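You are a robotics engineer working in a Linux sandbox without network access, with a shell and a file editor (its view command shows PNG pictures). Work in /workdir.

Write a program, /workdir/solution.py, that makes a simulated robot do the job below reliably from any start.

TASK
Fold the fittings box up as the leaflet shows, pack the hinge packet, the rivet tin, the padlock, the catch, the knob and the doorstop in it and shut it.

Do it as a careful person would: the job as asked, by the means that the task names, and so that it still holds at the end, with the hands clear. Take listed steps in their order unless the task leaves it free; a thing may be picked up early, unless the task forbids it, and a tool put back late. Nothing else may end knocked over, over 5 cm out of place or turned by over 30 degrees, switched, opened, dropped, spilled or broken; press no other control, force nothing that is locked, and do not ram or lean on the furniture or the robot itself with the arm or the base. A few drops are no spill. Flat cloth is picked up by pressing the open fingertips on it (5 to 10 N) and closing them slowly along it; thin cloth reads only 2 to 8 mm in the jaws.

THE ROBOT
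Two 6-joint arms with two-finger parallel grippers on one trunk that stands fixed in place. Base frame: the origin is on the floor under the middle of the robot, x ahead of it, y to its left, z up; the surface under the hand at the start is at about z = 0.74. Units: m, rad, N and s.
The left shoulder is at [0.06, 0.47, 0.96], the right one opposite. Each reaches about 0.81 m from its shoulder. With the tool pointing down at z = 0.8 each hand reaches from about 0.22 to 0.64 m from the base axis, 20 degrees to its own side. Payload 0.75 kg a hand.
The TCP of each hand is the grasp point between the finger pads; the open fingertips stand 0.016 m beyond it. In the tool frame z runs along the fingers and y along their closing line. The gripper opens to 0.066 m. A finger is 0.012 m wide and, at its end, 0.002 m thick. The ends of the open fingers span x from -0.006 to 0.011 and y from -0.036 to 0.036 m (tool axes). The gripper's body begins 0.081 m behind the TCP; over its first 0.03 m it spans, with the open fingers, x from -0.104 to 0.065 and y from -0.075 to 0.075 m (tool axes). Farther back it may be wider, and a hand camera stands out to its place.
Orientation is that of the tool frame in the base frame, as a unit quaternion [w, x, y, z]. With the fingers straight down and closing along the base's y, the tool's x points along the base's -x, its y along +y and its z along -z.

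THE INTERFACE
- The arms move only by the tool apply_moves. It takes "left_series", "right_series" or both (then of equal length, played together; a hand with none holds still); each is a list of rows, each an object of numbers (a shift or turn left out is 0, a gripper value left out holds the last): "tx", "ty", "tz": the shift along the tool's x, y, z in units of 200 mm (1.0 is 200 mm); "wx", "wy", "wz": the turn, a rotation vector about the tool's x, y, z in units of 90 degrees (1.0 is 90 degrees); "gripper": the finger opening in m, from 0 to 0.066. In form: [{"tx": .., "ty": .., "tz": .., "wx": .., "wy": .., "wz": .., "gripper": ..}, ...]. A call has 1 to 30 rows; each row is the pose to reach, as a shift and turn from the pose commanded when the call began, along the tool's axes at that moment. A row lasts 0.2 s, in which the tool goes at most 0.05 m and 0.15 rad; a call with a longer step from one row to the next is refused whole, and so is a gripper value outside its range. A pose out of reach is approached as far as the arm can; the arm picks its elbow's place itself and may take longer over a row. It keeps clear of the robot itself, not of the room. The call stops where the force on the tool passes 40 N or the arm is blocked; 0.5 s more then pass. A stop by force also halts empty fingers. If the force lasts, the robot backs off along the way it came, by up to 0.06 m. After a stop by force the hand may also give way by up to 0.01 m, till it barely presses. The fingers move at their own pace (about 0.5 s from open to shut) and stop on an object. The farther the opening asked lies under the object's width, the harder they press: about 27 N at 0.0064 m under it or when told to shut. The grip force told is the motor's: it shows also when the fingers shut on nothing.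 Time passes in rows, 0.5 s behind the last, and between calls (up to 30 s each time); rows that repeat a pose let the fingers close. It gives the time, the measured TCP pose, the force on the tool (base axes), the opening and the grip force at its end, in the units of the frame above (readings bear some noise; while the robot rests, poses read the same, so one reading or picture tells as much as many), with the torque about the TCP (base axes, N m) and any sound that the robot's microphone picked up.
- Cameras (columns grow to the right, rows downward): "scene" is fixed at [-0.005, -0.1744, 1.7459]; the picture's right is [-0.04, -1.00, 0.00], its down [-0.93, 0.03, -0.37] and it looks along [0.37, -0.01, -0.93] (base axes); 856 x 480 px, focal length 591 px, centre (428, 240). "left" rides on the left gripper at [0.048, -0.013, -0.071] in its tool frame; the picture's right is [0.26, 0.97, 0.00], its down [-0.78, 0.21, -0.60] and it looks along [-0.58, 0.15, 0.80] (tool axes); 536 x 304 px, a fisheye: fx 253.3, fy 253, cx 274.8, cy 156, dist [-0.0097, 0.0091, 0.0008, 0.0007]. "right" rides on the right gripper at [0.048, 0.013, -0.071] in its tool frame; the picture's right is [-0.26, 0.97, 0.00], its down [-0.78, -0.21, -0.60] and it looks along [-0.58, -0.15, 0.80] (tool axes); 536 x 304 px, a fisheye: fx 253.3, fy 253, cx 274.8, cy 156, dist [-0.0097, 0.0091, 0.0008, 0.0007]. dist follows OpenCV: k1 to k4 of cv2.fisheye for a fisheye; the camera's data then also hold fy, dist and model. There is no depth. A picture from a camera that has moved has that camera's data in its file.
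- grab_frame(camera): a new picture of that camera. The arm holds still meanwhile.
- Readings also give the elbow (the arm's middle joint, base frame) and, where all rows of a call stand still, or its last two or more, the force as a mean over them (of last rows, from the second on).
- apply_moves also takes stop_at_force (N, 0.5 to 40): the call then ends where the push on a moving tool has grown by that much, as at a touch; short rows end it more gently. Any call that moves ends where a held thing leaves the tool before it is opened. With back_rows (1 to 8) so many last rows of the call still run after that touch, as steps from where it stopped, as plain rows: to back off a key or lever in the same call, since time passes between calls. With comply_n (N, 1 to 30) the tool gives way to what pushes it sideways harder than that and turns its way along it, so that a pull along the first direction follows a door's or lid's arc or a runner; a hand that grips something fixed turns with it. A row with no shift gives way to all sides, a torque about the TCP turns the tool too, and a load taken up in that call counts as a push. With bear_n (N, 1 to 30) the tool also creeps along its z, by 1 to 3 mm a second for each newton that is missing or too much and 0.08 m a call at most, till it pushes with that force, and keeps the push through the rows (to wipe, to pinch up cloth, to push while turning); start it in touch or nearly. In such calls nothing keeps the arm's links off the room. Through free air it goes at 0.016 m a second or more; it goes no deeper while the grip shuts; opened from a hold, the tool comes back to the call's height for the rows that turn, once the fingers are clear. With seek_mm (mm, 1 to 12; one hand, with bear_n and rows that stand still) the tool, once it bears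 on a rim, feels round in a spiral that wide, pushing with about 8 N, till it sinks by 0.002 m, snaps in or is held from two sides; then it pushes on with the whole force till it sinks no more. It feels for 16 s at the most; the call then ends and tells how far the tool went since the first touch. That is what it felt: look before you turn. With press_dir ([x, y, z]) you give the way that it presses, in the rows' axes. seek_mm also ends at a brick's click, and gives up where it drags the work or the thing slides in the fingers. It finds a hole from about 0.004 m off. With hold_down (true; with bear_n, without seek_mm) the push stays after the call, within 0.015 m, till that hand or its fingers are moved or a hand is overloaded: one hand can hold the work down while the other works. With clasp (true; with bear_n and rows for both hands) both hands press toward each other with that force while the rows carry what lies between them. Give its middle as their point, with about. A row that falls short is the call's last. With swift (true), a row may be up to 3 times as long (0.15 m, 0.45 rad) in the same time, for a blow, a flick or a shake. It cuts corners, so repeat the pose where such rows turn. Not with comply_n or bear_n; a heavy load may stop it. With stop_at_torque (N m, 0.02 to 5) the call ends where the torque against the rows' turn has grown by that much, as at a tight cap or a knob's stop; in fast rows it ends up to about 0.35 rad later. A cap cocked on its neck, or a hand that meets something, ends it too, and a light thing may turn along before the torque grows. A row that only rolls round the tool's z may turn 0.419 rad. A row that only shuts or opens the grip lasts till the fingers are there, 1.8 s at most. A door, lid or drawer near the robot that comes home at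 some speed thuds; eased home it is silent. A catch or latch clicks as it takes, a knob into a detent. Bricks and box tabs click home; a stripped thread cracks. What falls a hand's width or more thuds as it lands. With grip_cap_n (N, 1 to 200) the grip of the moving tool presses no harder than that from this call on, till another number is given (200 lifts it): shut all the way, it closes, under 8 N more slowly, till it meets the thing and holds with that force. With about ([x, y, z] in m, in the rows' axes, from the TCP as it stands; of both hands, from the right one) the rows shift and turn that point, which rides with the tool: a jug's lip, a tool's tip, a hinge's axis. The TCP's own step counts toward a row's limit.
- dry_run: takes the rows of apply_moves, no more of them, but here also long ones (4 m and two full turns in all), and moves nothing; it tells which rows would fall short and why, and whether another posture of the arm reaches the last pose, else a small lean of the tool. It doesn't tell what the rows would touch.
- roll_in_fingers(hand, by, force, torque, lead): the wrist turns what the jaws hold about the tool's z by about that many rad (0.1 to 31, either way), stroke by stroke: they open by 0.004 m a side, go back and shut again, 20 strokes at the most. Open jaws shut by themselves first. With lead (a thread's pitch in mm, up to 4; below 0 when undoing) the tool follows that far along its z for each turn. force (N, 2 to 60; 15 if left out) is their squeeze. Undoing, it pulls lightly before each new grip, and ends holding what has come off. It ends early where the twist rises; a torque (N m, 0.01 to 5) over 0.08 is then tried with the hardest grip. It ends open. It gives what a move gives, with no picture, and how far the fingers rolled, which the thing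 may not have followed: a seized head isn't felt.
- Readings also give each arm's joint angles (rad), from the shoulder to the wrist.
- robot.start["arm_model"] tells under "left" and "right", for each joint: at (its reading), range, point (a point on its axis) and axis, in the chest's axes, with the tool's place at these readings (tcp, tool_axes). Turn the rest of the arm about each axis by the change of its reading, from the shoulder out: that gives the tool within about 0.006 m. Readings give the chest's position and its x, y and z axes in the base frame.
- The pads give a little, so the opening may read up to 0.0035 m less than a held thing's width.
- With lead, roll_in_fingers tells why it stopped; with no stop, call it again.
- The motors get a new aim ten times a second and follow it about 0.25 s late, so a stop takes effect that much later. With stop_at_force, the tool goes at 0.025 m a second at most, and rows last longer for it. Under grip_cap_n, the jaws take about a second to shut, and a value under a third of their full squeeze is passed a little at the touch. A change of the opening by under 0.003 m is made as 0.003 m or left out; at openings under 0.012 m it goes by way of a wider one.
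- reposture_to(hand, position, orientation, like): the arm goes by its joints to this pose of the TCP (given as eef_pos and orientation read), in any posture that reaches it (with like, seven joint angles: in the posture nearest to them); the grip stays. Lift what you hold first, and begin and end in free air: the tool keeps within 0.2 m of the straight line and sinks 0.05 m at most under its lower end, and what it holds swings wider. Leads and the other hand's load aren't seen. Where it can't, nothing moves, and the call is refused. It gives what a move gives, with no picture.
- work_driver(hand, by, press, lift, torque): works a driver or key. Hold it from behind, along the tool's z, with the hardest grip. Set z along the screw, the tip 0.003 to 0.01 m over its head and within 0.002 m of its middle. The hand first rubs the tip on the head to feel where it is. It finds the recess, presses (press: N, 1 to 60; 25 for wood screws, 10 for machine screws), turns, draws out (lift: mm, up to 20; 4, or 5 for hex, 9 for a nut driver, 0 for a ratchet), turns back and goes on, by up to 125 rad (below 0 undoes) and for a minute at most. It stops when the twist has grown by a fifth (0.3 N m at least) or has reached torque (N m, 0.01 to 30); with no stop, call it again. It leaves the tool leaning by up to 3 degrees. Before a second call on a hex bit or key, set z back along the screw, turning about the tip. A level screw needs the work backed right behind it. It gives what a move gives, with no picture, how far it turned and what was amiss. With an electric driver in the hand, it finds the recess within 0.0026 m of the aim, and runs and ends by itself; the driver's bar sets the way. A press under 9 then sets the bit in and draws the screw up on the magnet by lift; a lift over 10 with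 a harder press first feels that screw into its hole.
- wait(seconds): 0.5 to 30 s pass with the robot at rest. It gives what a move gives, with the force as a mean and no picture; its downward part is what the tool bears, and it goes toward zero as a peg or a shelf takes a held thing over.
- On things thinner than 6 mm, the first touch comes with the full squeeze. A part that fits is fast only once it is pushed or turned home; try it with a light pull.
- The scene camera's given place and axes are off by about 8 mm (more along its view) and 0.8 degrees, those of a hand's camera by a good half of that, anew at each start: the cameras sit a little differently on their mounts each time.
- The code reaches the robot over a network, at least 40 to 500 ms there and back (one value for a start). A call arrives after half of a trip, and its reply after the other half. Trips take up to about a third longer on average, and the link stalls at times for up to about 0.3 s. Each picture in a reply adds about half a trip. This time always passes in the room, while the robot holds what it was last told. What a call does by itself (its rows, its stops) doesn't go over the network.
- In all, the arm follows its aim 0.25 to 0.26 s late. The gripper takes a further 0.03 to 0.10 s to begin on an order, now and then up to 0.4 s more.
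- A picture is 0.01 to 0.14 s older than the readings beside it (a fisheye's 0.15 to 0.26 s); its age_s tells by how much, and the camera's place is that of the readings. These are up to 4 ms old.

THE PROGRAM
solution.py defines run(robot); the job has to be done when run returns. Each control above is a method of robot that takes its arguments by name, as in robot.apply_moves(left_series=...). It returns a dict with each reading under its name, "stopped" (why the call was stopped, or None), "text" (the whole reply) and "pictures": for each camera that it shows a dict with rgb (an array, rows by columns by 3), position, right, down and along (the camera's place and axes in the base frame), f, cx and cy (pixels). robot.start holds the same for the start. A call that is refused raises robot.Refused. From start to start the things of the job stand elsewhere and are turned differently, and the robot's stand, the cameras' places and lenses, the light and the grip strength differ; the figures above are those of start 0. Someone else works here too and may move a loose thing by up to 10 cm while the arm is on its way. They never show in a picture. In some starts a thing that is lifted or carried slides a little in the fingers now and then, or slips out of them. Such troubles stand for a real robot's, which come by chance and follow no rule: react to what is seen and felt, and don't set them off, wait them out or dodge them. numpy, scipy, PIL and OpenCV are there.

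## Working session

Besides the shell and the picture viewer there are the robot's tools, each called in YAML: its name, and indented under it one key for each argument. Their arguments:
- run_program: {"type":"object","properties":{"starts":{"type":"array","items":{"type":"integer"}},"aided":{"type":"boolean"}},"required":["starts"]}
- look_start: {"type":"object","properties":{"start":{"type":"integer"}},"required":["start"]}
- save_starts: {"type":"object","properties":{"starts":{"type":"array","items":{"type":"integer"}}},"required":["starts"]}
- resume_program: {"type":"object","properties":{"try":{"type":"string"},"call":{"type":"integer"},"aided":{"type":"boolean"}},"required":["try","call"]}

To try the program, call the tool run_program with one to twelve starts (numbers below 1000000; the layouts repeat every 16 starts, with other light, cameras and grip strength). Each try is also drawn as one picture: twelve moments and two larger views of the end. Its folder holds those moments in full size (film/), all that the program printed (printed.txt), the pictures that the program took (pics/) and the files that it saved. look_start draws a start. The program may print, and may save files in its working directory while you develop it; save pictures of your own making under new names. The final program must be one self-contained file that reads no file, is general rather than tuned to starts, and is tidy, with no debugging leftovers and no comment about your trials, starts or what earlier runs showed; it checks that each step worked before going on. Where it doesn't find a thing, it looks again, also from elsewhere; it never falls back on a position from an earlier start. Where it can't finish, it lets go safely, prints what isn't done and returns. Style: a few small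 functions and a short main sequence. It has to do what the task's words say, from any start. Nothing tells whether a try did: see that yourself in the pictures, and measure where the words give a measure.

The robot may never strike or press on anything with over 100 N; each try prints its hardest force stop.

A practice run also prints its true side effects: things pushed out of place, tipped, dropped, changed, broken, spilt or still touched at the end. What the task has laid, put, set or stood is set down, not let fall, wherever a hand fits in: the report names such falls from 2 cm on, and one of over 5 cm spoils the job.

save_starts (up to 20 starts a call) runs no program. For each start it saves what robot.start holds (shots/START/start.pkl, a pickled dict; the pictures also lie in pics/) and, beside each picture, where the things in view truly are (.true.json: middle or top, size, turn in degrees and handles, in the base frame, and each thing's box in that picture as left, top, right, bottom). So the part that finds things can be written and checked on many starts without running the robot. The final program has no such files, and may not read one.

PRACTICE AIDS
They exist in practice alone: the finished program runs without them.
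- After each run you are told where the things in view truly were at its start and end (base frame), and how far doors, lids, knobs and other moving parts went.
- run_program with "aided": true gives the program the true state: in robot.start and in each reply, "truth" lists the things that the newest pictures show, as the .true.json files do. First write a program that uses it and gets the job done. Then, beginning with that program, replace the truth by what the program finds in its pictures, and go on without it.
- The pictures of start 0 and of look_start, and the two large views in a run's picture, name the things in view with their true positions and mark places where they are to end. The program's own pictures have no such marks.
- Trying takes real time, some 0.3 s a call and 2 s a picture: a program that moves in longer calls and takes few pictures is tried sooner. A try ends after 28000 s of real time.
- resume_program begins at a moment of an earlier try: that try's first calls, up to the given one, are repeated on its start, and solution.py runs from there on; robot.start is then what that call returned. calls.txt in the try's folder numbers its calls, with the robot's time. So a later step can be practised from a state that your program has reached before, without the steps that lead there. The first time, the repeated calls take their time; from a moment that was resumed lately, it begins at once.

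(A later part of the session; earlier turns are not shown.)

run_program:
  starts: [64,65,66,67,68,69,70,71,72,73,74,75]
  aided: true

```text
start 64: the program ran to its end; ended at 1473 s after 830 calls; force stops 1, the hardest at 40 N; side effects: none; picture: runs/088_start64/film.png
truly, at the start (base frame, m): fittings box middle [0.391, -0.166, 0.741], turned 159.0 degrees; hinge packet middle [0.306, -0.532, 0.75], turned 62.0 degrees; fittings box inside top [0.391, -0.168, 0.743], turned 159.0 degrees; rivet tin middle [0.555, -0.358, 0.75], turned -12.0 degrees; padlock middle [0.395, -0.462, 0.748], turned -167.0 degrees; catch middle [0.298, 0.192, 0.748], turned 112.0 degrees; knob middle [0.391, 0.18, 0.752], turned -83.0 degrees; doorstop middle [0.576, 0.173, 0.751], turned 49.0 degrees; fittings box right front ear middle [0.313, -0.029, 0.741], turned to -0.0 degrees (shut 90.0, open 0.0); fittings box lid middle [0.322, -0.348, 0.741], turned to -0.0 degrees (shut 90.0, open 0.0); fittings box back wall middle [0.356, -0.259, 0.741], turned to -0.0 degrees (shut 90.0, open 0.0); fittings box left lid wing middle [0.425, -0.39, 0.741], turned to 0.0 degrees (shut 90.0, open 0.0); fittings box left back ear middle [0.47, -0.302, 0.741], turned to 0.0 degrees (shut 90.0, open 0.0); fittings box lid flap middle [0.29, -0.432, 0.741], turned to 0.0 degrees (shut 90.0, open 0.0); fittings box right lid wing middle [0.217, -0.311, 0.741], turned to 0.0 degrees (shut 90.0, open 0.0); fittings box right back ear middle [0.242, -0.216, 0.741], turned to 0.0 degrees (shut 90.0, open 0.0)
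truly, at the end (base frame, m): fittings box middle [0.381, 0.027, 0.741], turned 179.0 degrees; fittings box inside top [0.381, 0.025, 0.743], turned 179.0 degrees; water tube middle [0.363, 0.635, 0.783], turned -90.0 degrees; electrode cap middle [0.351, 0.545, 0.752], turned -90.0 degrees; tabbed flap middle [0.201, 0.835, 0.764], turned -90.0 degrees; blue hose tail middle [0.363, 0.325, 0.773], turned -90.0 degrees; red hose tail middle [0.439, 0.325, 0.773], turned -90.0 degrees; die spring middle [0.326, -0.982, 0.762], turned -90.0 degrees; leaflet middle [0.69, 0.48, 0.873], turned -90.0 degrees; die spring middle [0.406, -0.982, 0.762], turned -90.0 degrees
truly, parts that move: fittings box right front ear turns from 90 (shut) to 0 (open) degrees: -0 at the start, -35 to 139.3 on the way, 89.6 at the end; fittings box lid turns from 90 (shut) to 0 (open) degrees: -0 at the start, -3.9 to 92.7 on the way, 92.3 at the end; fittings box back wall turns from 90 (shut) to 0 (open) degrees: -0 at the start, -1 to 90.5 on the way, 87.5 at the end; fittings box left lid wing turns from 90 (shut) to 0 (open) degrees: 0 at the start, 0 to 168.3 on the way, 94 at the end; fittings box left back ear turns from 90 (shut) to 0 (open) degrees: 0 at the start, -47.7 to 151.9 on the way, 90 at the end; fittings box lid flap turns from 90 (shut) to 0 (open) degrees: 0 at the start, -24.6 to 123.6 on the way, 87.4 at the end; fittings box right lid wing turns from 90 (shut) to 0 (open) degrees: 0 at the start, 0 to 172 on the way, 95.8 at the end; fittings box right back ear turns from 90 (shut) to 0 (open) degrees: 0 at the start, -35 to 144.9 on the way, 89.4 at the end
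Trouble: the far front ear does not stay in
Trouble: stopped in row 14 (left hand): the force on the tool passed its limit at 40 N (the readings are from after the stop); the commanded pose is now the measured one
done

start 65: the program ran to its end; ended at 685 s after 347 calls; force stops 1, the hardest at 58 N; side effects: order box is still touched; picture: runs/088_start65/film.png
truly, at the start (base frame, m): fittings box middle [0.39, 0.049, 0.741], turned 178.0 degrees; hinge packet middle [0.348, -0.34, 0.75], turned -32.0 degrees; fittings box inside top [0.389, 0.048, 0.743], turned 178.0 degrees; rivet tin middle [0.555, -0.208, 0.75], turned 45.0 degrees; padlock middle [0.691, -0.293, 0.748], turned -155.0 degrees; knob middle [0.294, 0.367, 0.752], turned 133.0 degrees; doorstop middle [0.579, 0.17, 0.751], turned -27.0 degrees; die spring middle [0.406, -0.882, 0.762], turned -90.0 degrees; die spring middle [0.326, -0.882, 0.762], turned -90.0 degrees; fittings box right front ear middle [0.27, 0.153, 0.741], turned to -0.0 degrees (shut 90.0, open 0.0); fittings box front wall middle [0.392, 0.149, 0.741], turned to -0.0 degrees (shut 90.0, open 0.0); fittings box wall top middle [0.393, 0.178, 0.741], turned to -0.0 degrees (shut 90.0, open 0.0); fittings box inner wall middle [0.394, 0.206, 0.741], turned to -0.0 degrees (shut 90.0, open 0.0); fittings box right side middle [0.267, 0.053, 0.741], turned to 0.0 degrees (shut 90.0, open 0.0); fittings box right back ear middle [0.265, -0.046, 0.741], turned to 0.0 degrees (shut 90.0, open 0.0); fittings box left front ear middle [0.514, 0.146, 0.741], turned to -0.0 degrees (shut 90.0, open 0.0)
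truly, at the end (base frame, m): fittings box middle [0.392, 0.046, 0.741], turned -180.0 degrees; hinge packet middle [0.31, -0.388, 0.75], turned -45.0 degrees; fittings box inside top [0.392, 0.045, 0.743], turned -180.0 degrees; rivet tin middle [0.593, -0.245, 0.75], turned 51.0 degrees; padlock middle [0.691, -0.293, 0.748], turned -155.0 degrees; catch middle [0.415, 0.367, 0.748], turned 116.0 degrees; knob middle [0.294, 0.367, 0.752], turned 133.0 degrees; doorstop middle [0.618, 0.234, 0.751], turned -27.0 degrees; fittings box back wall middle [0.393, -0.053, 0.741], turned to 0.2 degrees (shut 90.0, open 0.0); fittings box left front ear middle [0.505, 0.142, 0.767], turned to -35.6 degrees (shut 90.0, open 0.0); fittings box front wall middle [0.391, 0.146, 0.742], turned to 0.4 degrees (shut 90.0, open 0.0); fittings box left side middle [0.489, 0.047, 0.767], turned to 88.9 degrees (shut 90.0, open 0.0); fittings box left back ear middle [0.506, -0.047, 0.767], turned to -35.6 degrees (shut 90.0, open 0.0); fittings box right back ear middle [0.281, -0.052, 0.764], turned to -21.8 degrees (shut 90.0, open 0.0); fittings box right side middle [0.29, 0.046, 0.767], turned to 78.4 degrees (shut 90.0, open 0.0); fittings box wall top middle [0.391, 0.175, 0.742], turned to 0.4 degrees (shut 90.0, open 0.0)
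truly, parts that move: fittings box right front ear turns from 90 (shut) to 0 (open) degrees: -0 at the start, -47.3 to 138.4 on the way, 80.9 at the end; fittings box front wall turns from 90 (shut) to 0 (open) degrees: -0 at the start, -0.1 to 0.6 on the way, 0.4 at the end; fittings box wall top turns from 90 (shut) to 0 (open) degrees: -0 at the start, -0 to 0.5 on the way, 0.4 at the end; fittings box inner wall turns from 90 (shut) to 0 (open) degrees: -0 at the start, -0 to -0 on the way, -0 at the end; fittings box right side turns from 90 (shut) to 0 (open) degrees: 0 at the start, 0 to 151.6 on the way, 78.4 at the end; fittings box right back ear turns from 90 (shut) to 0 (open) degrees: 0 at the start, -47.3 to 0.8 on the way, -21.8 at the end; fittings box left front ear turns from 90 (shut) to 0 (open) degrees: -0 at the start, -71.7 to 0.1 on the way, -35.6 at the end; fittings box left side turns from 90 (shut) to 0 (open) degrees: 0 at the start, 0 to 159 on the way, 88.9 at the end
Trouble: stopped in row 1 (right hand): the held thing left the tool; the commanded pose is now the measured one
Trouble: stopped in row 3 (left hand): the force on the tool passed its limit at 58 N (the readings are from after the stop); the commanded pose is now the measured one
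Trouble: the far front ear does not stay in
Trouble: the far front ear does not stay in
stopped in step 3

start 66: the program ran to its end; ended at 1818 s after 855 calls; force stops 0; side effects: none; picture: runs/088_start66/film.png
truly, at the start (base frame, m): fittings box middle [0.434, -0.006, 0.741], turned 171.0 degrees; hinge packet middle [0.415, -0.48, 0.75], turned 177.0 degrees; fittings box inside top [0.433, -0.008, 0.743], turned 171.0 degrees; rivet tin middle [0.328, -0.354, 0.75], turned 100.0 degrees; padlock middle [0.519, -0.403, 0.748], turned 176.0 degrees; catch middle [0.536, 0.209, 0.748], turned -7.0 degrees; knob middle [0.323, 0.276, 0.752], turned 88.0 degrees; doorstop middle [0.472, 0.254, 0.751], turned -100.0 degrees; fittings box lid middle [0.404, -0.198, 0.741], turned to 0.0 degrees (shut 90.0, open 0.0); fittings box lid flap middle [0.39, -0.287, 0.741], turned to 0.0 degrees (shut 90.0, open 0.0); fittings box left lid wing middle [0.514, -0.218, 0.741], turned to 0.0 degrees (shut 90.0, open 0.0); fittings box right front ear middle [0.328, 0.111, 0.741], turned to -0.0 degrees (shut 90.0, open 0.0); fittings box back wall middle [0.418, -0.105, 0.741], turned to -0.0 degrees (shut 90.0, open 0.0); fittings box left back ear middle [0.539, -0.123, 0.741], turned to 0.0 degrees (shut 90.0, open 0.0); fittings box right side middle [0.313, 0.013, 0.741], turned to 0.0 degrees (shut 90.0, open 0.0); fittings box right lid wing middle [0.293, -0.184, 0.741], turned to 0.0 degrees (shut 90.0, open 0.0)
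truly, at the end (base frame, m): fittings box middle [0.378, 0.019, 0.741], turned -180.0 degrees; fittings box inside top [0.378, 0.017, 0.743], turned -180.0 degrees; water tube middle [0.363, 0.635, 0.783], turned -90.0 degrees; electrode cap middle [0.351, 0.545, 0.752], turned -90.0 degrees; flat hinge middle [0.331, 0.835, 0.759], turned -90.0 degrees; tabbed flap middle [0.201, 0.835, 0.764], turned -90.0 degrees; blue hose tail middle [0.363, 0.325, 0.773], turned -90.0 degrees; red hose tail middle [0.439, 0.325, 0.773], turned -90.0 degrees; die spring middle [0.326, -0.982, 0.762], turned -90.0 degrees; leaflet middle [0.69, 0.48, 0.873], turned -90.0 degrees; die spring middle [0.406, -0.982, 0.762], turned -90.0 degrees
truly, parts that move: fittings box lid turns from 90 (shut) to 0 (open) degrees: 0 at the start, -4.5 to 92.4 on the way, 92.4 at the end; fittings box lid flap turns from 90 (shut) to 0 (open) degrees: 0 at the start, -24.7 to 123.3 on the way, 87.2 at the end; fittings box left lid wing turns from 90 (shut) to 0 (open) degrees: 0 at the start, 0 to 172 on the way, 98.6 at the end; fittings box right front ear turns from 90 (shut) to 0 (open) degrees: -0 at the start, -39.5 to 137.5 on the way, 89.6 at the end; fittings box back wall turns from 90 (shut) to 0 (open) degrees: -0 at the start, -1.1 to 90.7 on the way, 87.6 at the end; fittings box left back ear turns from 90 (shut) to 0 (open) degrees: 0 at the start, -74.1 to 0 on the way, -38.4 at the end; fittings box right side turns from 90 (shut) to 0 (open) degrees: 0 at the start, 0 to 149.5 on the way, 89.8 at the end; fittings box right lid wing turns from 90 (shut) to 0 (open) degrees: 0 at the start, 0 to 172 on the way, 98.4 at the end
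Trouble: the far back ear does not stay in
Trouble: the far back ear does not stay in
done

start 67: the program ran to its end; ended at 1344 s after 751 calls; force stops 0; side effects: none; picture: runs/088_start67/film.png
truly, at the start (base frame, m): fittings box middle [0.431, 0.046, 0.741], turned 175.0 degrees; hinge packet middle [0.342, -0.304, 0.75], turned -164.0 degrees; fittings box inside top [0.431, 0.044, 0.743], turned 175.0 degrees; rivet tin middle [0.449, -0.362, 0.75], turned 37.0 degrees; padlock middle [0.686, -0.288, 0.748], turned 63.0 degrees; catch middle [0.304, 0.286, 0.748], turned -53.0 degrees; knob middle [0.542, 0.375, 0.752], turned 35.0 degrees; doorstop middle [0.468, 0.293, 0.751], turned -63.0 degrees; fittings box lid middle [0.413, -0.147, 0.741], turned to 0.0 degrees (shut 90.0, open 0.0); fittings box lid flap middle [0.405, -0.237, 0.741], turned to 0.0 degrees (shut 90.0, open 0.0); fittings box right lid wing middle [0.302, -0.14, 0.741], turned to 0.0 degrees (shut 90.0, open 0.0); fittings box back wall middle [0.421, -0.053, 0.741], turned to -0.0 degrees (shut 90.0, open 0.0); fittings box left lid wing middle [0.523, -0.161, 0.741], turned to 0.0 degrees (shut 90.0, open 0.0); fittings box right back ear middle [0.3, -0.041, 0.741], turned to 0.0 degrees (shut 90.0, open 0.0); fittings box right front ear middle [0.318, 0.157, 0.741], turned to -0.0 degrees (shut 90.0, open 0.0); fittings box right side middle [0.309, 0.057, 0.741], turned to 0.0 degrees (shut 90.0, open 0.0)
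truly, at the end (base frame, m): fittings box middle [0.387, 0.014, 0.741], turned -178.0 degrees; electrode cap middle [0.351, 0.695, 0.752], turned -90.0 degrees; blue hose tail middle [0.363, 0.475, 0.773], turned -90.0 degrees; water tube middle [0.363, 0.785, 0.783], turned -90.0 degrees; red hose tail middle [0.439, 0.475, 0.773], turned -90.0 degrees; die spring middle [0.326, -0.832, 0.762], turned -90.0 degrees; die spring middle [0.406, -0.832, 0.762], turned -90.0 degrees; leaflet middle [0.69, 0.63, 0.873], turned -90.0 degrees
truly, parts that move: fittings box lid turns from 90 (shut) to 0 (open) degrees: 0 at the start, -6.5 to 92.3 on the way, 91.6 at the end; fittings box lid flap turns from 90 (shut) to 0 (open) degrees: 0 at the start, -25.5 to 123.3 on the way, 88 at the end; fittings box right lid wing turns from 90 (shut) to 0 (open) degrees: 0 at the start, 0 to 172 on the way, 97.5 at the end; fittings box back wall turns from 90 (shut) to 0 (open) degrees: -0 at the start, -1.1 to 90.6 on the way, 87.5 at the end; fittings box left lid wing turns from 90 (shut) to 0 (open) degrees: 0 at the start, 0 to 172 on the way, 96.7 at the end; fittings box right back ear turns from 90 (shut) to 0 (open) degrees: 0 at the start, -35.3 to 146.4 on the way, 89.4 at the end; fittings box right front ear turns from 90 (shut) to 0 (open) degrees: -0 at the start, -35.4 to 140 on the way, 89.6 at the end; fittings box right side turns from 90 (shut) to 0 (open) degrees: 0 at the start, 0 to 148.6 on the way, 89.5 at the end
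Trouble: the far back ear does not stay in
done

start 68: the program ran to its end; ended at 726 s after 361 calls; force stops 0; side effects: order box is still touched; picture: runs/088_start68/film.png
truly, at the start (base frame, m): fittings box middle [0.459, -0.005, 0.741], turned -172.0 degrees; hinge packet middle [0.384, -0.355, 0.75], turned -170.0 degrees; fittings box inside top [0.459, -0.007, 0.743], turned -172.0 degrees; rivet tin middle [0.288, -0.333, 0.75], turned 8.0 degrees; padlock middle [0.543, -0.38, 0.748], turned 105.0 degrees; catch middle [0.533, 0.266, 0.748], turned 125.0 degrees; knob middle [0.652, 0.172, 0.752], turned 58.0 degrees; doorstop middle [0.304, 0.2, 0.751], turned 117.0 degrees; fittings box right front ear middle [0.323, 0.076, 0.741], turned to -0.0 degrees (shut 90.0, open 0.0); fittings box right side middle [0.338, -0.023, 0.741], turned to 0.0 degrees (shut 90.0, open 0.0); fittings box front wall middle [0.444, 0.094, 0.741], turned to -0.0 degrees (shut 90.0, open 0.0); fittings box wall top middle [0.44, 0.122, 0.741], turned to -0.0 degrees (shut 90.0, open 0.0); fittings box inner wall middle [0.436, 0.15, 0.741], turned to -0.0 degrees (shut 90.0, open 0.0); fittings box right lid wing middle [0.377, -0.216, 0.741], turned to 0.0 degrees (shut 90.0, open 0.0); fittings box right back ear middle [0.352, -0.121, 0.741], turned to 0.0 degrees (shut 90.0, open 0.0); fittings box back wall middle [0.473, -0.104, 0.741], turned to -0.0 degrees (shut 90.0, open 0.0)
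truly, at the end (base frame, m): fittings box middle [0.388, 0.035, 0.741], turned -179.0 degrees; hinge packet middle [0.46, -0.422, 0.75], turned 179.0 degrees; fittings box inside top [0.388, 0.034, 0.743], turned -179.0 degrees; rivet tin middle [0.299, -0.399, 0.75], turned 8.0 degrees; padlock middle [0.543, -0.38, 0.748], turned 105.0 degrees; catch middle [0.521, 0.342, 0.748], turned 135.0 degrees; knob middle [0.652, 0.172, 0.752], turned 58.0 degrees; doorstop middle [0.297, 0.313, 0.751], turned 117.0 degrees; fittings box back wall middle [0.389, -0.064, 0.741], turned to 0.2 degrees (shut 90.0, open 0.0); fittings box right front ear middle [0.274, 0.132, 0.764], turned to -24.3 degrees (shut 90.0, open 0.0); fittings box left back ear middle [0.494, -0.062, 0.766], turned to -13.4 degrees (shut 90.0, open 0.0); fittings box right side middle [0.287, 0.034, 0.767], turned to 78.9 degrees (shut 90.0, open 0.0); fittings box left side middle [0.487, 0.036, 0.767], turned to 85.7 degrees (shut 90.0, open 0.0); fittings box right back ear middle [0.277, -0.063, 0.764], turned to -23.7 degrees (shut 90.0, open 0.0); fittings box front wall middle [0.387, 0.135, 0.742], turned to -0.0 degrees (shut 90.0, open 0.0); fittings box wall top middle [0.387, 0.164, 0.742], turned to 0.2 degrees (shut 90.0, open 0.0)
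truly, parts that move: fittings box right front ear turns from 90 (shut) to 0 (open) degrees: -0 at the start, -49.3 to 0.3 on the way, -24.3 at the end; fittings box right side turns from 90 (shut) to 0 (open) degrees: 0 at the start, 0 to 152.1 on the way, 78.9 at the end; fittings box front wall turns from 90 (shut) to 0 (open) degrees: -0 at the start, -0 to 0.3 on the way, -0 at the end; fittings box wall top turns from 90 (shut) to 0 (open) degrees: -0 at the start, -0 to 0.4 on the way, 0.2 at the end; fittings box inner wall turns from 90 (shut) to 0 (open) degrees: -0 at the start, -0 to -0 on the way, -0 at the end; fittings box right lid wing turns from 90 (shut) to 0 (open) degrees: 0 at the start, 0 to 0.3 on the way, 0.2 at the end; fittings box right back ear turns from 90 (shut) to 0 (open) degrees: 0 at the start, -49.3 to 0.5 on the way, -23.7 at the end; fittings box back wall turns from 90 (shut) to 0 (open) degrees: -0 at the start, -0.1 to 0.2 on the way, 0.2 at the end
Trouble: the near front ear does not stay in
Trouble: the near front ear does not stay in
Trouble: the near front ear does not stay in
stopped in step 3

start 69: the program ran to its end; ended at 1241 s after 657 calls; force stops 0; side effects: order box roll is still touched; picture: runs/088_start69/film.png
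truly, at the start (base frame, m): fittings box middle [0.464, -0.002, 0.741], turned -176.0 degrees; hinge packet middle [0.381, -0.353, 0.75], turned -104.0 degrees; fittings box inside top [0.465, -0.004, 0.743], turned -176.0 degrees; rivet tin middle [0.305, -0.367, 0.75], turned -108.0 degrees; padlock middle [0.607, -0.329, 0.748], turned 4.0 degrees; catch middle [0.686, 0.251, 0.748], turned 113.0 degrees; knob middle [0.532, 0.274, 0.752], turned -39.0 degrees; doorstop middle [0.324, 0.209, 0.751], turned 148.0 degrees; fittings box right back ear middle [0.349, -0.11, 0.741], turned to 0.0 degrees (shut 90.0, open 0.0); fittings box right lid wing middle [0.367, -0.207, 0.741], turned to 0.0 degrees (shut 90.0, open 0.0); fittings box right front ear middle [0.336, 0.089, 0.741], turned to -0.0 degrees (shut 90.0, open 0.0); fittings box right side middle [0.343, -0.011, 0.741], turned to 0.0 degrees (shut 90.0, open 0.0); fittings box back wall middle [0.471, -0.102, 0.741], turned to -0.0 degrees (shut 90.0, open 0.0); fittings box lid middle [0.478, -0.196, 0.741], turned to 0.0 degrees (shut 90.0, open 0.0); fittings box front wall middle [0.458, 0.097, 0.741], turned to -0.0 degrees (shut 90.0, open 0.0); fittings box wall top middle [0.456, 0.126, 0.741], turned to -0.0 degrees (shut 90.0, open 0.0)
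truly, at the end (base frame, m): fittings box middle [0.385, 0.012, 0.741], turned -177.0 degrees; hinge packet middle [0.452, -0.389, 0.75], turned -90.0 degrees; fittings box inside top [0.385, 0.01, 0.743], turned -177.0 degrees; padlock middle [0.558, -0.39, 0.748], turned -1.0 degrees; catch middle [0.686, 0.251, 0.748], turned 113.0 degrees; knob middle [0.514, 0.333, 0.752], turned -40.0 degrees; doorstop middle [0.295, 0.328, 0.751], turned 149.0 degrees; fittings box wall top middle [0.381, 0.083, 0.793], turned to 84.9 degrees (shut 90.0, open 0.0); fittings box inner wall middle [0.381, 0.079, 0.768], turned to 94.2 degrees (shut 90.0, open 0.0); fittings box front wall middle [0.381, 0.086, 0.767], turned to 89.5 degrees (shut 90.0, open 0.0); fittings box left back ear middle [0.504, -0.076, 0.765], turned to -33.0 degrees (shut 90.0, open 0.0); fittings box back wall middle [0.39, -0.088, 0.742], turned to 0.0 degrees (shut 90.0, open 0.0); fittings box left side middle [0.484, 0.017, 0.767], turned to 84.6 degrees (shut 90.0, open 0.0); fittings box right side middle [0.288, 0.007, 0.767], turned to 89.2 degrees (shut 90.0, open 0.0); fittings box right back ear middle [0.32, -0.064, 0.767], turned to 87.1 degrees (shut 90.0, open 0.0); fittings box left front ear middle [0.505, 0.102, 0.764], turned to -63.2 degrees (shut 90.0, open 0.0)
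truly, parts that move: fittings box right back ear turns from 90 (shut) to 0 (open) degrees: 0 at the start, -31.8 to 148.3 on the way, 87.1 at the end; fittings box right lid wing turns from 90 (shut) to 0 (open) degrees: 0 at the start, 0 to 0.3 on the way, 0.2 at the end; fittings box right front ear turns from 90 (shut) to 0 (open) degrees: -0 at the start, -31.9 to 140.2 on the way, 89.6 at the end; fittings box right side turns from 90 (shut) to 0 (open) degrees: 0 at the start, 0 to 147.8 on the way, 89.2 at the end; fittings box back wall turns from 90 (shut) to 0 (open) degrees: -0 at the start, -0.7 to 3.4 on the way, 0 at the end; fittings box lid turns from 90 (shut) to 0 (open) degrees: 0 at the start, -0.2 to 0.1 on the way, -0 at the end; fittings box front wall turns from 90 (shut) to 0 (open) degrees: -0 at the start, -0.1 to 89.9 on the way, 89.5 at the end; fittings box wall top turns from 90 (shut) to 0 (open) degrees: -0 at the start, -0 to 95.9 on the way, 84.9 at the end
Trouble: the far front ear does not stay in
Trouble: the far back ear does not stay in
Trouble: the far back ear does not stay in
Trouble: the far back ear does not stay in
stopped in step 7

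start 70: the program ran to its end; ended at 676 s after 334 calls; force stops 1, the hardest at 62 N; side effects: order box is still touched; picture: runs/088_start70/film.png
truly, at the start (base frame, m): fittings box middle [0.421, -0.152, 0.741], turned 150.0 degrees; hinge packet middle [0.376, -0.529, 0.75], turned -164.0 degrees; fittings box inside top [0.421, -0.154, 0.743], turned 150.0 degrees; rivet tin middle [0.27, -0.492, 0.75], turned -15.0 degrees; padlock middle [0.498, -0.443, 0.748], turned 114.0 degrees; catch middle [0.552, 0.046, 0.748], turned -85.0 degrees; knob middle [0.461, 0.134, 0.752], turned -98.0 degrees; doorstop middle [0.619, 0.208, 0.751], turned -13.0 degrees; water tube middle [0.363, 0.635, 0.783], turned -90.0 degrees; electrode cap middle [0.351, 0.545, 0.752], turned -90.0 degrees; fittings box back wall middle [0.372, -0.239, 0.741], turned to -0.0 degrees (shut 90.0, open 0.0); fittings box lid middle [0.325, -0.321, 0.741], turned to -0.0 degrees (shut 90.0, open 0.0); flat hinge middle [0.331, 0.835, 0.759], turned -90.0 degrees; fittings box right lid wing middle [0.227, -0.268, 0.741], turned to 0.0 degrees (shut 90.0, open 0.0); fittings box right back ear middle [0.266, -0.178, 0.741], turned to 0.0 degrees (shut 90.0, open 0.0); blue hose tail middle [0.363, 0.325, 0.773], turned -90.0 degrees
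truly, at the end (base frame, m): fittings box middle [0.396, 0.038, 0.741], turned -180.0 degrees; hinge packet middle [0.376, -0.529, 0.75], turned -164.0 degrees; fittings box inside top [0.396, 0.037, 0.743], turned -180.0 degrees; rivet tin middle [0.27, -0.492, 0.75], turned -15.0 degrees; padlock middle [0.498, -0.443, 0.748], turned 114.0 degrees; catch middle [0.551, 0.315, 0.748], turned -89.0 degrees; knob middle [0.499, 0.306, 0.752], turned -98.0 degrees; doorstop middle [0.619, 0.208, 0.751], turned -13.0 degrees; fittings box back wall middle [0.396, -0.062, 0.741], turned to 0.2 degrees (shut 90.0, open 0.0); fittings box left front ear middle [0.509, 0.134, 0.767], turned to -34.9 degrees (shut 90.0, open 0.0); fittings box left side middle [0.493, 0.039, 0.767], turned to 89.1 degrees (shut 90.0, open 0.0); fittings box front wall middle [0.395, 0.138, 0.742], turned to 0.4 degrees (shut 90.0, open 0.0); fittings box left back ear middle [0.51, -0.055, 0.767], turned to -34.9 degrees (shut 90.0, open 0.0); fittings box right back ear middle [0.284, -0.059, 0.764], turned to -23.3 degrees (shut 90.0, open 0.0); fittings box right side middle [0.294, 0.038, 0.767], turned to 78.7 degrees (shut 90.0, open 0.0); fittings box wall top middle [0.395, 0.167, 0.742], turned to 0.2 degrees (shut 90.0, open 0.0)
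truly, parts that move: fittings box back wall turns from 90 (shut) to 0 (open) degrees: -0 at the start, -0.1 to 0.2 on the way, 0.2 at the end; fittings box lid turns from 90 (shut) to 0 (open) degrees: -0 at the start, -0.1 to 0.1 on the way, -0.1 at the end; fittings box right lid wing turns from 90 (shut) to 0 (open) degrees: 0 at the start, 0 to 0.9 on the way, 0.7 at the end; fittings box right back ear turns from 90 (shut) to 0 (open) degrees: 0 at the start, -49.3 to 0.4 on the way, -23.3 at the end; fittings box lid flap turns from 90 (shut) to 0 (open) degrees: 0 at the start, 0 to 0.4 on the way, 0.3 at the end; fittings box left lid wing turns from 90 (shut) to 0 (open) degrees: 0 at the start, 0 to 0.4 on the way, 0.3 at the end; fittings box right front ear turns from 90 (shut) to 0 (open) degrees: -0 at the start, -49.4 to 0.1 on the way, -23.5 at the end; fittings box inner wall turns from 90 (shut) to 0 (open) degrees: -0 at the start, -0.3 to 0.1 on the way, -0 at the end
Trouble: stopped in row 3 (left hand): the force on the tool passed its limit at 62 N (the readings are from after the stop); the commanded pose is now the measured one
Trouble: the far front ear does not stay in
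Trouble: the far front ear does not stay in
stopped in step 3

start 71: the program ran to its end; ended at 893 s after 410 calls; force stops 1, the hardest at 40 N; side effects: order box is still touched; picture: runs/088_start71/film.png
truly, at the start (base frame, m): fittings box middle [0.444, -0.03, 0.741], turned -170.0 degrees; hinge packet middle [0.317, -0.533, 0.75], turned 30.0 degrees; fittings box inside top [0.444, -0.032, 0.743], turned -170.0 degrees; rivet tin middle [0.405, -0.42, 0.75], turned 115.0 degrees; padlock middle [0.559, -0.48, 0.748], turned 150.0 degrees; catch middle [0.297, 0.136, 0.748], turned 71.0 degrees; knob middle [0.309, 0.202, 0.752], turned 157.0 degrees; doorstop middle [0.381, 0.213, 0.751], turned -133.0 degrees; fittings box right front ear middle [0.306, 0.047, 0.741], turned to -0.0 degrees (shut 90.0, open 0.0); fittings box front wall middle [0.426, 0.068, 0.741], turned to -0.0 degrees (shut 90.0, open 0.0); fittings box wall top middle [0.421, 0.097, 0.741], turned to -0.0 degrees (shut 90.0, open 0.0); fittings box lid flap middle [0.493, -0.31, 0.741], turned to 0.0 degrees (shut 90.0, open 0.0); fittings box right side middle [0.323, -0.051, 0.741], turned to 0.0 degrees (shut 90.0, open 0.0); fittings box inner wall middle [0.416, 0.125, 0.741], turned to -0.0 degrees (shut 90.0, open 0.0); fittings box right lid wing middle [0.368, -0.244, 0.741], turned to 0.0 degrees (shut 90.0, open 0.0); fittings box lid middle [0.478, -0.221, 0.741], turned to 0.0 degrees (shut 90.0, open 0.0)
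truly, at the end (base frame, m): fittings box middle [0.389, 0.041, 0.741], turned -179.0 degrees; hinge packet middle [0.317, -0.533, 0.75], turned 30.0 degrees; fittings box inside top [0.389, 0.039, 0.743], turned -179.0 degrees; rivet tin middle [0.405, -0.42, 0.75], turned 115.0 degrees; padlock middle [0.559, -0.48, 0.748], turned 150.0 degrees; catch middle [0.295, 0.388, 0.748], turned 91.0 degrees; knob middle [0.293, 0.313, 0.752], turned 158.0 degrees; doorstop middle [0.523, 0.326, 0.751], turned -128.0 degrees; fittings box back wall middle [0.391, -0.059, 0.741], turned to 0.2 degrees (shut 90.0, open 0.0); fittings box right front ear middle [0.273, 0.135, 0.764], turned to -26.6 degrees (shut 90.0, open 0.0); fittings box left side middle [0.484, 0.043, 0.767], turned to 91.9 degrees (shut 90.0, open 0.0); fittings box right back ear middle [0.277, -0.058, 0.764], turned to -26.4 degrees (shut 90.0, open 0.0); fittings box front wall middle [0.386, 0.141, 0.742], turned to 0.0 degrees (shut 90.0, open 0.0); fittings box right side middle [0.288, 0.039, 0.767], turned to 79.8 degrees (shut 90.0, open 0.0); fittings box left back ear middle [0.505, -0.049, 0.767], turned to -39.9 degrees (shut 90.0, open 0.0); fittings box wall top middle [0.386, 0.17, 0.742], turned to 0.2 degrees (shut 90.0, open 0.0)
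truly, parts that move: fittings box right front ear turns from 90 (shut) to 0 (open) degrees: -0 at the start, -52.8 to 0.1 on the way, -26.6 at the end; fittings box front wall turns from 90 (shut) to 0 (open) degrees: -0 at the start, -0.1 to 0.5 on the way, 0 at the end; fittings box wall top turns from 90 (shut) to 0 (open) degrees: -0 at the start, -0 to 0.6 on the way, 0.2 at the end; fittings box lid flap turns from 90 (shut) to 0 (open) degrees: 0 at the start, 0 to 0.4 on the way, 0.3 at the end; fittings box right side turns from 90 (shut) to 0 (open) degrees: 0 at the start, 0 to 153.1 on the way, 79.8 at the end; fittings box inner wall turns from 90 (shut) to 0 (open) degrees: -0 at the start, -0.1 to -0 on the way, -0.1 at the end; fittings box right lid wing turns from 90 (shut) to 0 (open) degrees: 0 at the start, 0 to 0.3 on the way, 0.2 at the end; fittings box lid turns from 90 (shut) to 0 (open) degrees: 0 at the start, -0.1 to 0.1 on the way, -0 at the end
Trouble: stopped in row 2 (right hand): the force on the tool passed its limit at 40 N (the readings are from after the stop); the commanded pose is now the measured one
Trouble: the near front ear does not stay in
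Trouble: the near front ear does not stay in
Trouble: the near front ear does not stay in
stopped in step 3

start 72: the program ran to its end; ended at 616 s after 281 calls; force stops 3, the hardest at 62 N; side effects: order box is still touched; order box right front ear is still touched; picture: runs/088_start72/film.png
truly, at the start (base frame, m): fittings box middle [0.349, -0.024, 0.741], turned 153.0 degrees; hinge packet middle [0.308, -0.38, 0.75], turned 151.0 degrees; fittings box inside top [0.349, -0.026, 0.743], turned 153.0 degrees; rivet tin middle [0.501, -0.356, 0.75], turned 149.0 degrees; padlock middle [0.422, -0.358, 0.748], turned 8.0 degrees; catch middle [0.25, 0.198, 0.748], turned 0.0 degrees; knob middle [0.633, 0.281, 0.752], turned -103.0 degrees; doorstop middle [0.295, 0.284, 0.751], turned 34.0 degrees; fittings box left back ear middle [0.413, -0.168, 0.741], turned to 0.0 degrees (shut 90.0, open 0.0); fittings box left lid wing middle [0.359, -0.251, 0.741], turned to 0.0 degrees (shut 90.0, open 0.0); fittings box back wall middle [0.304, -0.113, 0.741], turned to -0.0 degrees (shut 90.0, open 0.0); fittings box lid middle [0.261, -0.197, 0.741], turned to -0.0 degrees (shut 90.0, open 0.0); fittings box left side middle [0.458, -0.08, 0.741], turned to 0.0 degrees (shut 90.0, open 0.0); fittings box right front ear middle [0.286, 0.12, 0.741], turned to -0.0 degrees (shut 90.0, open 0.0); fittings box front wall middle [0.395, 0.065, 0.741], turned to -0.0 degrees (shut 90.0, open 0.0); fittings box wall top middle [0.408, 0.091, 0.741], turned to -0.0 degrees (shut 90.0, open 0.0)
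truly, at the end (base frame, m): fittings box middle [0.395, 0.046, 0.742], turned -179.0 degrees; hinge packet middle [0.308, -0.38, 0.75], turned 151.0 degrees; fittings box inside top [0.395, 0.044, 0.743], turned -179.0 degrees; rivet tin middle [0.501, -0.356, 0.75], turned 149.0 degrees; padlock middle [0.422, -0.358, 0.748], turned 8.0 degrees; catch middle [0.243, 0.266, 0.748], turned 0.0 degrees; knob middle [0.633, 0.281, 0.752], turned -103.0 degrees; doorstop middle [0.258, 0.423, 0.751], turned 37.0 degrees; fittings box back wall middle [0.396, -0.054, 0.742], turned to -0.2 degrees (shut 90.0, open 0.0); fittings box right front ear middle [0.283, 0.144, 0.764], turned to -18.0 degrees (shut 90.0, open 0.0); fittings box left side middle [0.49, 0.047, 0.767], turned to 92.1 degrees (shut 90.0, open 0.0); fittings box left back ear middle [0.509, -0.046, 0.768], turned to -38.4 degrees (shut 90.0, open 0.0); fittings box right back ear middle [0.283, -0.052, 0.764], turned to -23.2 degrees (shut 90.0, open 0.0); fittings box right side middle [0.293, 0.045, 0.767], turned to 77.2 degrees (shut 90.0, open 0.0); fittings box wall top middle [0.394, 0.175, 0.742], turned to 0.5 degrees (shut 90.0, open 0.0); fittings box front wall middle [0.394, 0.146, 0.742], turned to 0.5 degrees (shut 90.0, open 0.0)
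truly, parts that move: fittings box left back ear turns from 90 (shut) to 0 (open) degrees: 0 at the start, -73 to 0 on the way, -38.4 at the end; fittings box left lid wing turns from 90 (shut) to 0 (open) degrees: 0 at the start, 0 to 0.5 on the way, 0.5 at the end; fittings box back wall turns from 90 (shut) to 0 (open) degrees: -0 at the start, -0.2 to 0.2 on the way, -0.2 at the end; fittings box lid turns from 90 (shut) to 0 (open) degrees: -0 at the start, -0 to 0.1 on the way, -0 at the end; fittings box left side turns from 90 (shut) to 0 (open) degrees: 0 at the start, 0 to 159.3 on the way, 92.1 at the end; fittings box right front ear turns from 90 (shut) to 0 (open) degrees: -0 at the start, -47 to 0.3 on the way, -18 at the end; fittings box front wall turns from 90 (shut) to 0 (open) degrees: -0 at the start, -0.1 to 0.5 on the way, 0.5 at the end; fittings box wall top turns from 90 (shut) to 0 (open) degrees: -0 at the start, -0 to 0.8 on the way, 0.5 at the end
Trouble: stopped in row 3 (left hand): the force on the tool passed its limit at 62 N (the readings are from after the stop); the commanded pose is now the measured one
Trouble: stopped in row 3 (left hand): the force on the tool passed its limit at 56 N (the readings are from after the stop); the commanded pose is now the measured one
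Trouble: stopped in row 3 (left hand): the force on the tool passed its limit at 60 N (the readings are from after the stop); the commanded pose is now the measured one
stopped in step 3

start 73: the program ran to its end; ended at 715 s after 368 calls; force stops 0; side effects: order box is still touched; picture: runs/088_start73/film.png
truly, at the start (base frame, m): fittings box middle [0.443, -0.047, 0.741], turned -176.0 degrees; hinge packet middle [0.328, -0.502, 0.75], turned -64.0 degrees; fittings box inside top [0.443, -0.049, 0.743], turned -176.0 degrees; rivet tin middle [0.313, -0.386, 0.75], turned 135.0 degrees; padlock middle [0.49, -0.45, 0.748], turned -85.0 degrees; catch middle [0.425, 0.192, 0.748], turned 7.0 degrees; knob middle [0.314, 0.233, 0.752], turned -50.0 degrees; doorstop middle [0.648, 0.127, 0.751], turned 109.0 degrees; fittings box lid middle [0.455, -0.241, 0.741], turned to 0.0 degrees (shut 90.0, open 0.0); fittings box lid flap middle [0.461, -0.33, 0.741], turned to 0.0 degrees (shut 90.0, open 0.0); fittings box right lid wing middle [0.344, -0.251, 0.741], turned to 0.0 degrees (shut 90.0, open 0.0); fittings box right front ear middle [0.314, 0.045, 0.741], turned to -0.0 degrees (shut 90.0, open 0.0); fittings box wall top middle [0.434, 0.082, 0.741], turned to -0.0 degrees (shut 90.0, open 0.0); fittings box inner wall middle [0.432, 0.11, 0.741], turned to -0.0 degrees (shut 90.0, open 0.0); fittings box front wall middle [0.436, 0.053, 0.741], turned to -0.0 degrees (shut 90.0, open 0.0); fittings box back wall middle [0.449, -0.146, 0.741], turned to -0.0 degrees (shut 90.0, open 0.0)
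truly, at the end (base frame, m): fittings box middle [0.391, 0.038, 0.741], turned -179.0 degrees; hinge packet middle [0.328, -0.502, 0.75], turned -64.0 degrees; fittings box inside top [0.391, 0.036, 0.743], turned -179.0 degrees; rivet tin middle [0.313, -0.386, 0.75], turned 135.0 degrees; padlock middle [0.49, -0.45, 0.748], turned -85.0 degrees; catch middle [0.536, 0.336, 0.748], turned 1.0 degrees; knob middle [0.286, 0.312, 0.752], turned -50.0 degrees; doorstop middle [0.648, 0.127, 0.751], turned 109.0 degrees; fittings box back wall middle [0.393, -0.062, 0.741], turned to 0.2 degrees (shut 90.0, open 0.0); fittings box left front ear middle [0.504, 0.134, 0.766], turned to -35.8 degrees (shut 90.0, open 0.0); fittings box left side middle [0.489, 0.039, 0.767], turned to 87.4 degrees (shut 90.0, open 0.0); fittings box right back ear middle [0.285, -0.062, 0.766], turned to -17.5 degrees (shut 90.0, open 0.0); fittings box front wall middle [0.389, 0.137, 0.742], turned to -0.0 degrees (shut 90.0, open 0.0); fittings box left back ear middle [0.507, -0.054, 0.766], turned to -35.8 degrees (shut 90.0, open 0.0); fittings box right side middle [0.291, 0.036, 0.767], turned to 82.9 degrees (shut 90.0, open 0.0); fittings box wall top middle [0.389, 0.166, 0.742], turned to 0.2 degrees (shut 90.0, open 0.0)
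truly, parts that move: fittings box lid turns from 90 (shut) to 0 (open) degrees: 0 at the start, -0.2 to 0.1 on the way, -0.1 at the end; fittings box lid flap turns from 90 (shut) to 0 (open) degrees: 0 at the start, 0 to 0.3 on the way, 0.2 at the end; fittings box right lid wing turns from 90 (shut) to 0 (open) degrees: 0 at the start, 0 to 0.4 on the way, 0.3 at the end; fittings box right front ear turns from 90 (shut) to 0 (open) degrees: -0 at the start, -38.9 to 140.7 on the way, 82.3 at the end; fittings box wall top turns from 90 (shut) to 0 (open) degrees: -0 at the start, -0 to 0.3 on the way, 0.2 at the end; fittings box inner wall turns from 90 (shut) to 0 (open) degrees: -0 at the start, -0 to -0 on the way, -0 at the end; fittings box front wall turns from 90 (shut) to 0 (open) degrees: -0 at the start, -0.2 to 0.5 on the way, -0 at the end; fittings box back wall turns from 90 (shut) to 0 (open) degrees: -0 at the start, -0.1 to 0.2 on the way, 0.2 at the end
Trouble: the far front ear does not stay in
Trouble: the far front ear does not stay in
Trouble: the far front ear does not stay in
stopped in step 3

start 74: the program ran to its end; ended at 645 s after 333 calls; force stops 1, the hardest at 40 N; side effects: order box is still touched; picture: runs/088_start74/film.png
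truly, at the start (base frame, m): fittings box middle [0.48, 0.035, 0.741], turned 170.0 degrees; hinge packet middle [0.412, -0.39, 0.75], turned 131.0 degrees; fittings box inside top [0.48, 0.033, 0.743], turned 170.0 degrees; rivet tin middle [0.414, -0.305, 0.75], turned 167.0 degrees; padlock middle [0.507, -0.371, 0.748], turned -151.0 degrees; catch middle [0.482, 0.292, 0.748], turned -152.0 degrees; knob middle [0.271, 0.013, 0.752], turned 76.0 degrees; doorstop middle [0.276, 0.212, 0.751], turned 116.0 degrees; fittings box right lid wing middle [0.336, -0.14, 0.741], turned to 0.0 degrees (shut 90.0, open 0.0); fittings box lid flap middle [0.43, -0.245, 0.741], turned to 0.0 degrees (shut 90.0, open 0.0); fittings box lid middle [0.446, -0.156, 0.741], turned to 0.0 degrees (shut 90.0, open 0.0); fittings box right back ear middle [0.342, -0.042, 0.741], turned to 0.0 degrees (shut 90.0, open 0.0); fittings box back wall middle [0.462, -0.063, 0.741], turned to -0.0 degrees (shut 90.0, open 0.0); fittings box left lid wing middle [0.555, -0.179, 0.741], turned to 0.0 degrees (shut 90.0, open 0.0); fittings box right side middle [0.36, 0.056, 0.741], turned to 0.0 degrees (shut 90.0, open 0.0); fittings box right front ear middle [0.377, 0.155, 0.741], turned to -0.0 degrees (shut 90.0, open 0.0)
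truly, at the end (base frame, m): fittings box middle [0.388, 0.04, 0.741], turned -179.0 degrees; hinge packet middle [0.412, -0.39, 0.75], turned 131.0 degrees; fittings box inside top [0.388, 0.039, 0.743], turned -179.0 degrees; rivet tin middle [0.346, -0.395, 0.75], turned 172.0 degrees; padlock middle [0.507, -0.371, 0.748], turned -151.0 degrees; catch middle [0.433, 0.337, 0.748], turned -135.0 degrees; knob middle [0.284, 0.321, 0.752], turned 76.0 degrees; doorstop middle [0.345, 0.329, 0.751], turned 125.0 degrees; fittings box right front ear middle [0.276, 0.139, 0.764], turned to -14.3 degrees (shut 90.0, open 0.0); fittings box back wall middle [0.389, -0.059, 0.741], turned to 0.2 degrees (shut 90.0, open 0.0); fittings box left back ear middle [0.496, -0.056, 0.766], turned to -18.9 degrees (shut 90.0, open 0.0); fittings box left side middle [0.486, 0.041, 0.767], turned to 87.5 degrees (shut 90.0, open 0.0); fittings box right back ear middle [0.28, -0.059, 0.764], turned to -10.8 degrees (shut 90.0, open 0.0); fittings box right side middle [0.284, 0.04, 0.766], turned to 72.8 degrees (shut 90.0, open 0.0); fittings box lid middle [0.39, -0.154, 0.742], turned to -0.0 degrees (shut 90.0, open 0.0); fittings box wall top middle [0.387, 0.169, 0.742], turned to 0.4 degrees (shut 90.0, open 0.0)
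truly, parts that move: fittings box right lid wing turns from 90 (shut) to 0 (open) degrees: 0 at the start, 0 to 0.3 on the way, 0.3 at the end; fittings box lid flap turns from 90 (shut) to 0 (open) degrees: 0 at the start, 0 to 0.4 on the way, 0.4 at the end; fittings box lid turns from 90 (shut) to 0 (open) degrees: 0 at the start, -0.1 to 0.1 on the way, -0 at the end; fittings box right back ear turns from 90 (shut) to 0 (open) degrees: 0 at the start, -48.1 to 0.7 on the way, -10.8 at the end; fittings box back wall turns from 90 (shut) to 0 (open) degrees: -0 at the start, -0.2 to 0.2 on the way, 0.2 at the end; fittings box left lid wing turns from 90 (shut) to 0 (open) degrees: 0 at the start, 0 to 1.2 on the way, 1.2 at the end; fittings box right side turns from 90 (shut) to 0 (open) degrees: 0 at the start, 0 to 151.8 on the way, 72.8 at the end; fittings box right front ear turns from 90 (shut) to 0 (open) degrees: -0 at the start, -48.2 to 0.1 on the way, -14.3 at the end
Trouble: stopped in row 3 (right hand): the force on the tool passed its limit at 40 N (the readings are from after the stop); the commanded pose is now the measured one
Trouble: a pose was out of reach
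Trouble: a pose was out of reach
stopped in step 3

start 75: the program ran to its end; ended at 18 s after 11 calls; force stops 0; side effects: none; picture: runs/088_start75/film.png
truly, at the start (base frame, m): fittings box middle [0.389, -0.011, 0.741], turned 161.0 degrees; hinge packet middle [0.503, -0.385, 0.75], turned -13.0 degrees; fittings box inside top [0.389, -0.013, 0.743], turned 161.0 degrees; rivet tin middle [0.529, -0.194, 0.75], turned -176.0 degrees; padlock middle [0.6, -0.273, 0.748], turned 173.0 degrees; catch middle [0.41, 0.324, 0.748], turned -66.0 degrees; knob middle [0.413, 0.231, 0.752], turned -27.0 degrees; doorstop middle [0.582, 0.169, 0.751], turned 58.0 degrees; fittings box right front ear middle [0.307, 0.123, 0.741], turned to -0.0 degrees (shut 90.0, open 0.0); fittings box front wall middle [0.422, 0.083, 0.741], turned to -0.0 degrees (shut 90.0, open 0.0); fittings box wall top middle [0.432, 0.11, 0.741], turned to -0.0 degrees (shut 90.0, open 0.0); fittings box right side middle [0.274, 0.029, 0.741], turned to -0.0 degrees (shut 90.0, open 0.0); fittings box inner wall middle [0.441, 0.137, 0.741], turned to -0.0 degrees (shut 90.0, open 0.0); fittings box right back ear middle [0.241, -0.065, 0.741], turned to 0.0 degrees (shut 90.0, open 0.0); fittings box back wall middle [0.356, -0.106, 0.741], turned to -0.0 degrees (shut 90.0, open 0.0); fittings box right lid wing middle [0.219, -0.161, 0.741], turned to 0.0 degrees (shut 90.0, open 0.0)
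truly, at the end (base frame, m): fittings box middle [0.389, -0.011, 0.741], turned 161.0 degrees; hinge packet middle [0.503, -0.385, 0.75], turned -13.0 degrees; fittings box inside top [0.389, -0.013, 0.743], turned 161.0 degrees; rivet tin middle [0.529, -0.194, 0.75], turned -176.0 degrees; padlock middle [0.6, -0.273, 0.748], turned 173.0 degrees; catch middle [0.41, 0.324, 0.748], turned -66.0 degrees; knob middle [0.413, 0.231, 0.752], turned -27.0 degrees; doorstop middle [0.582, 0.169, 0.751], turned 58.0 degrees; electrode cap middle [0.351, 0.695, 0.752], turned -90.0 degrees; water tube middle [0.363, 0.785, 0.783], turned -90.0 degrees; blue hose tail middle [0.363, 0.475, 0.773], turned -90.0 degrees; red hose tail middle [0.439, 0.475, 0.773], turned -90.0 degrees; die spring middle [0.326, -0.832, 0.762], turned -90.0 degrees; die spring middle [0.406, -0.832, 0.762], turned -90.0 degrees; leaflet middle [0.69, 0.63, 0.873], turned -90.0 degrees; fittings box lid flap middle [0.295, -0.28, 0.741], turned to 0.0 degrees (shut 90.0, open 0.0)
truly, parts that move: fittings box right front ear turns from 90 (shut) to 0 (open) degrees: -0 at the start, -0 to -0 on the way, -0 at the end; fittings box front wall turns from 90 (shut) to 0 (open) degrees: -0 at the start, -0 to -0 on the way, -0 at the end; fittings box wall top turns from 90 (shut) to 0 (open) degrees: -0 at the start, -0 to -0 on the way, -0 at the end; fittings box right side turns from 90 (shut) to 0 (open) degrees: -0 at the start, -0 to -0 on the way, -0 at the end; fittings box inner wall turns from 90 (shut) to 0 (open) degrees: -0 at the start, -0 to -0 on the way, -0 at the end; fittings box right back ear turns from 90 (shut) to 0 (open) degrees: 0 at the start, 0 to 0 on the way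, 0 at the end; fittings box back wall turns from 90 (shut) to 0 (open) degrees: -0 at the start, -0 to -0 on the way, -0 at the end; fittings box right lid wing turns from 90 (shut) to 0 (open) degrees: 0 at the start, 0 to 0 on the way, 0 at the end
Trouble: the box is not in sight
Trouble: the box is not in sight
Trouble: the box is not in sight
stopped in step 0
```

```bash
cd /workdir; ls; ls src; wc -l src/*.py; ls runs | tail -20
```

```text
dev
pics
runs
shots
solution.py
src
start0
tmp
a_geom.py
b_box.py
c_view.py
d_arm.py
e_find.py
f_rig.py
g_job.py
h_carry.py
i_fold.py
j_lid.py
k_main.py
   70 src/a_geom.py
  147 src/b_box.py
  163 src/c_view.py
  157 src/d_arm.py
  211 src/e_find.py
  154 src/f_rig.py
  192 src/g_job.py
  154 src/h_carry.py
  316 src/i_fold.py
  211 src/j_lid.py
  143 src/k_main.py
 1918 total
085_start50
085_start51
085_start53
085_start55
085_start58
085_start61
085_start62
085_start63
088_start64
088_start65
088_start66
088_start67
088_start68
088_start69
088_start70
088_start71
088_start72
088_start73
088_start74
088_start75
```

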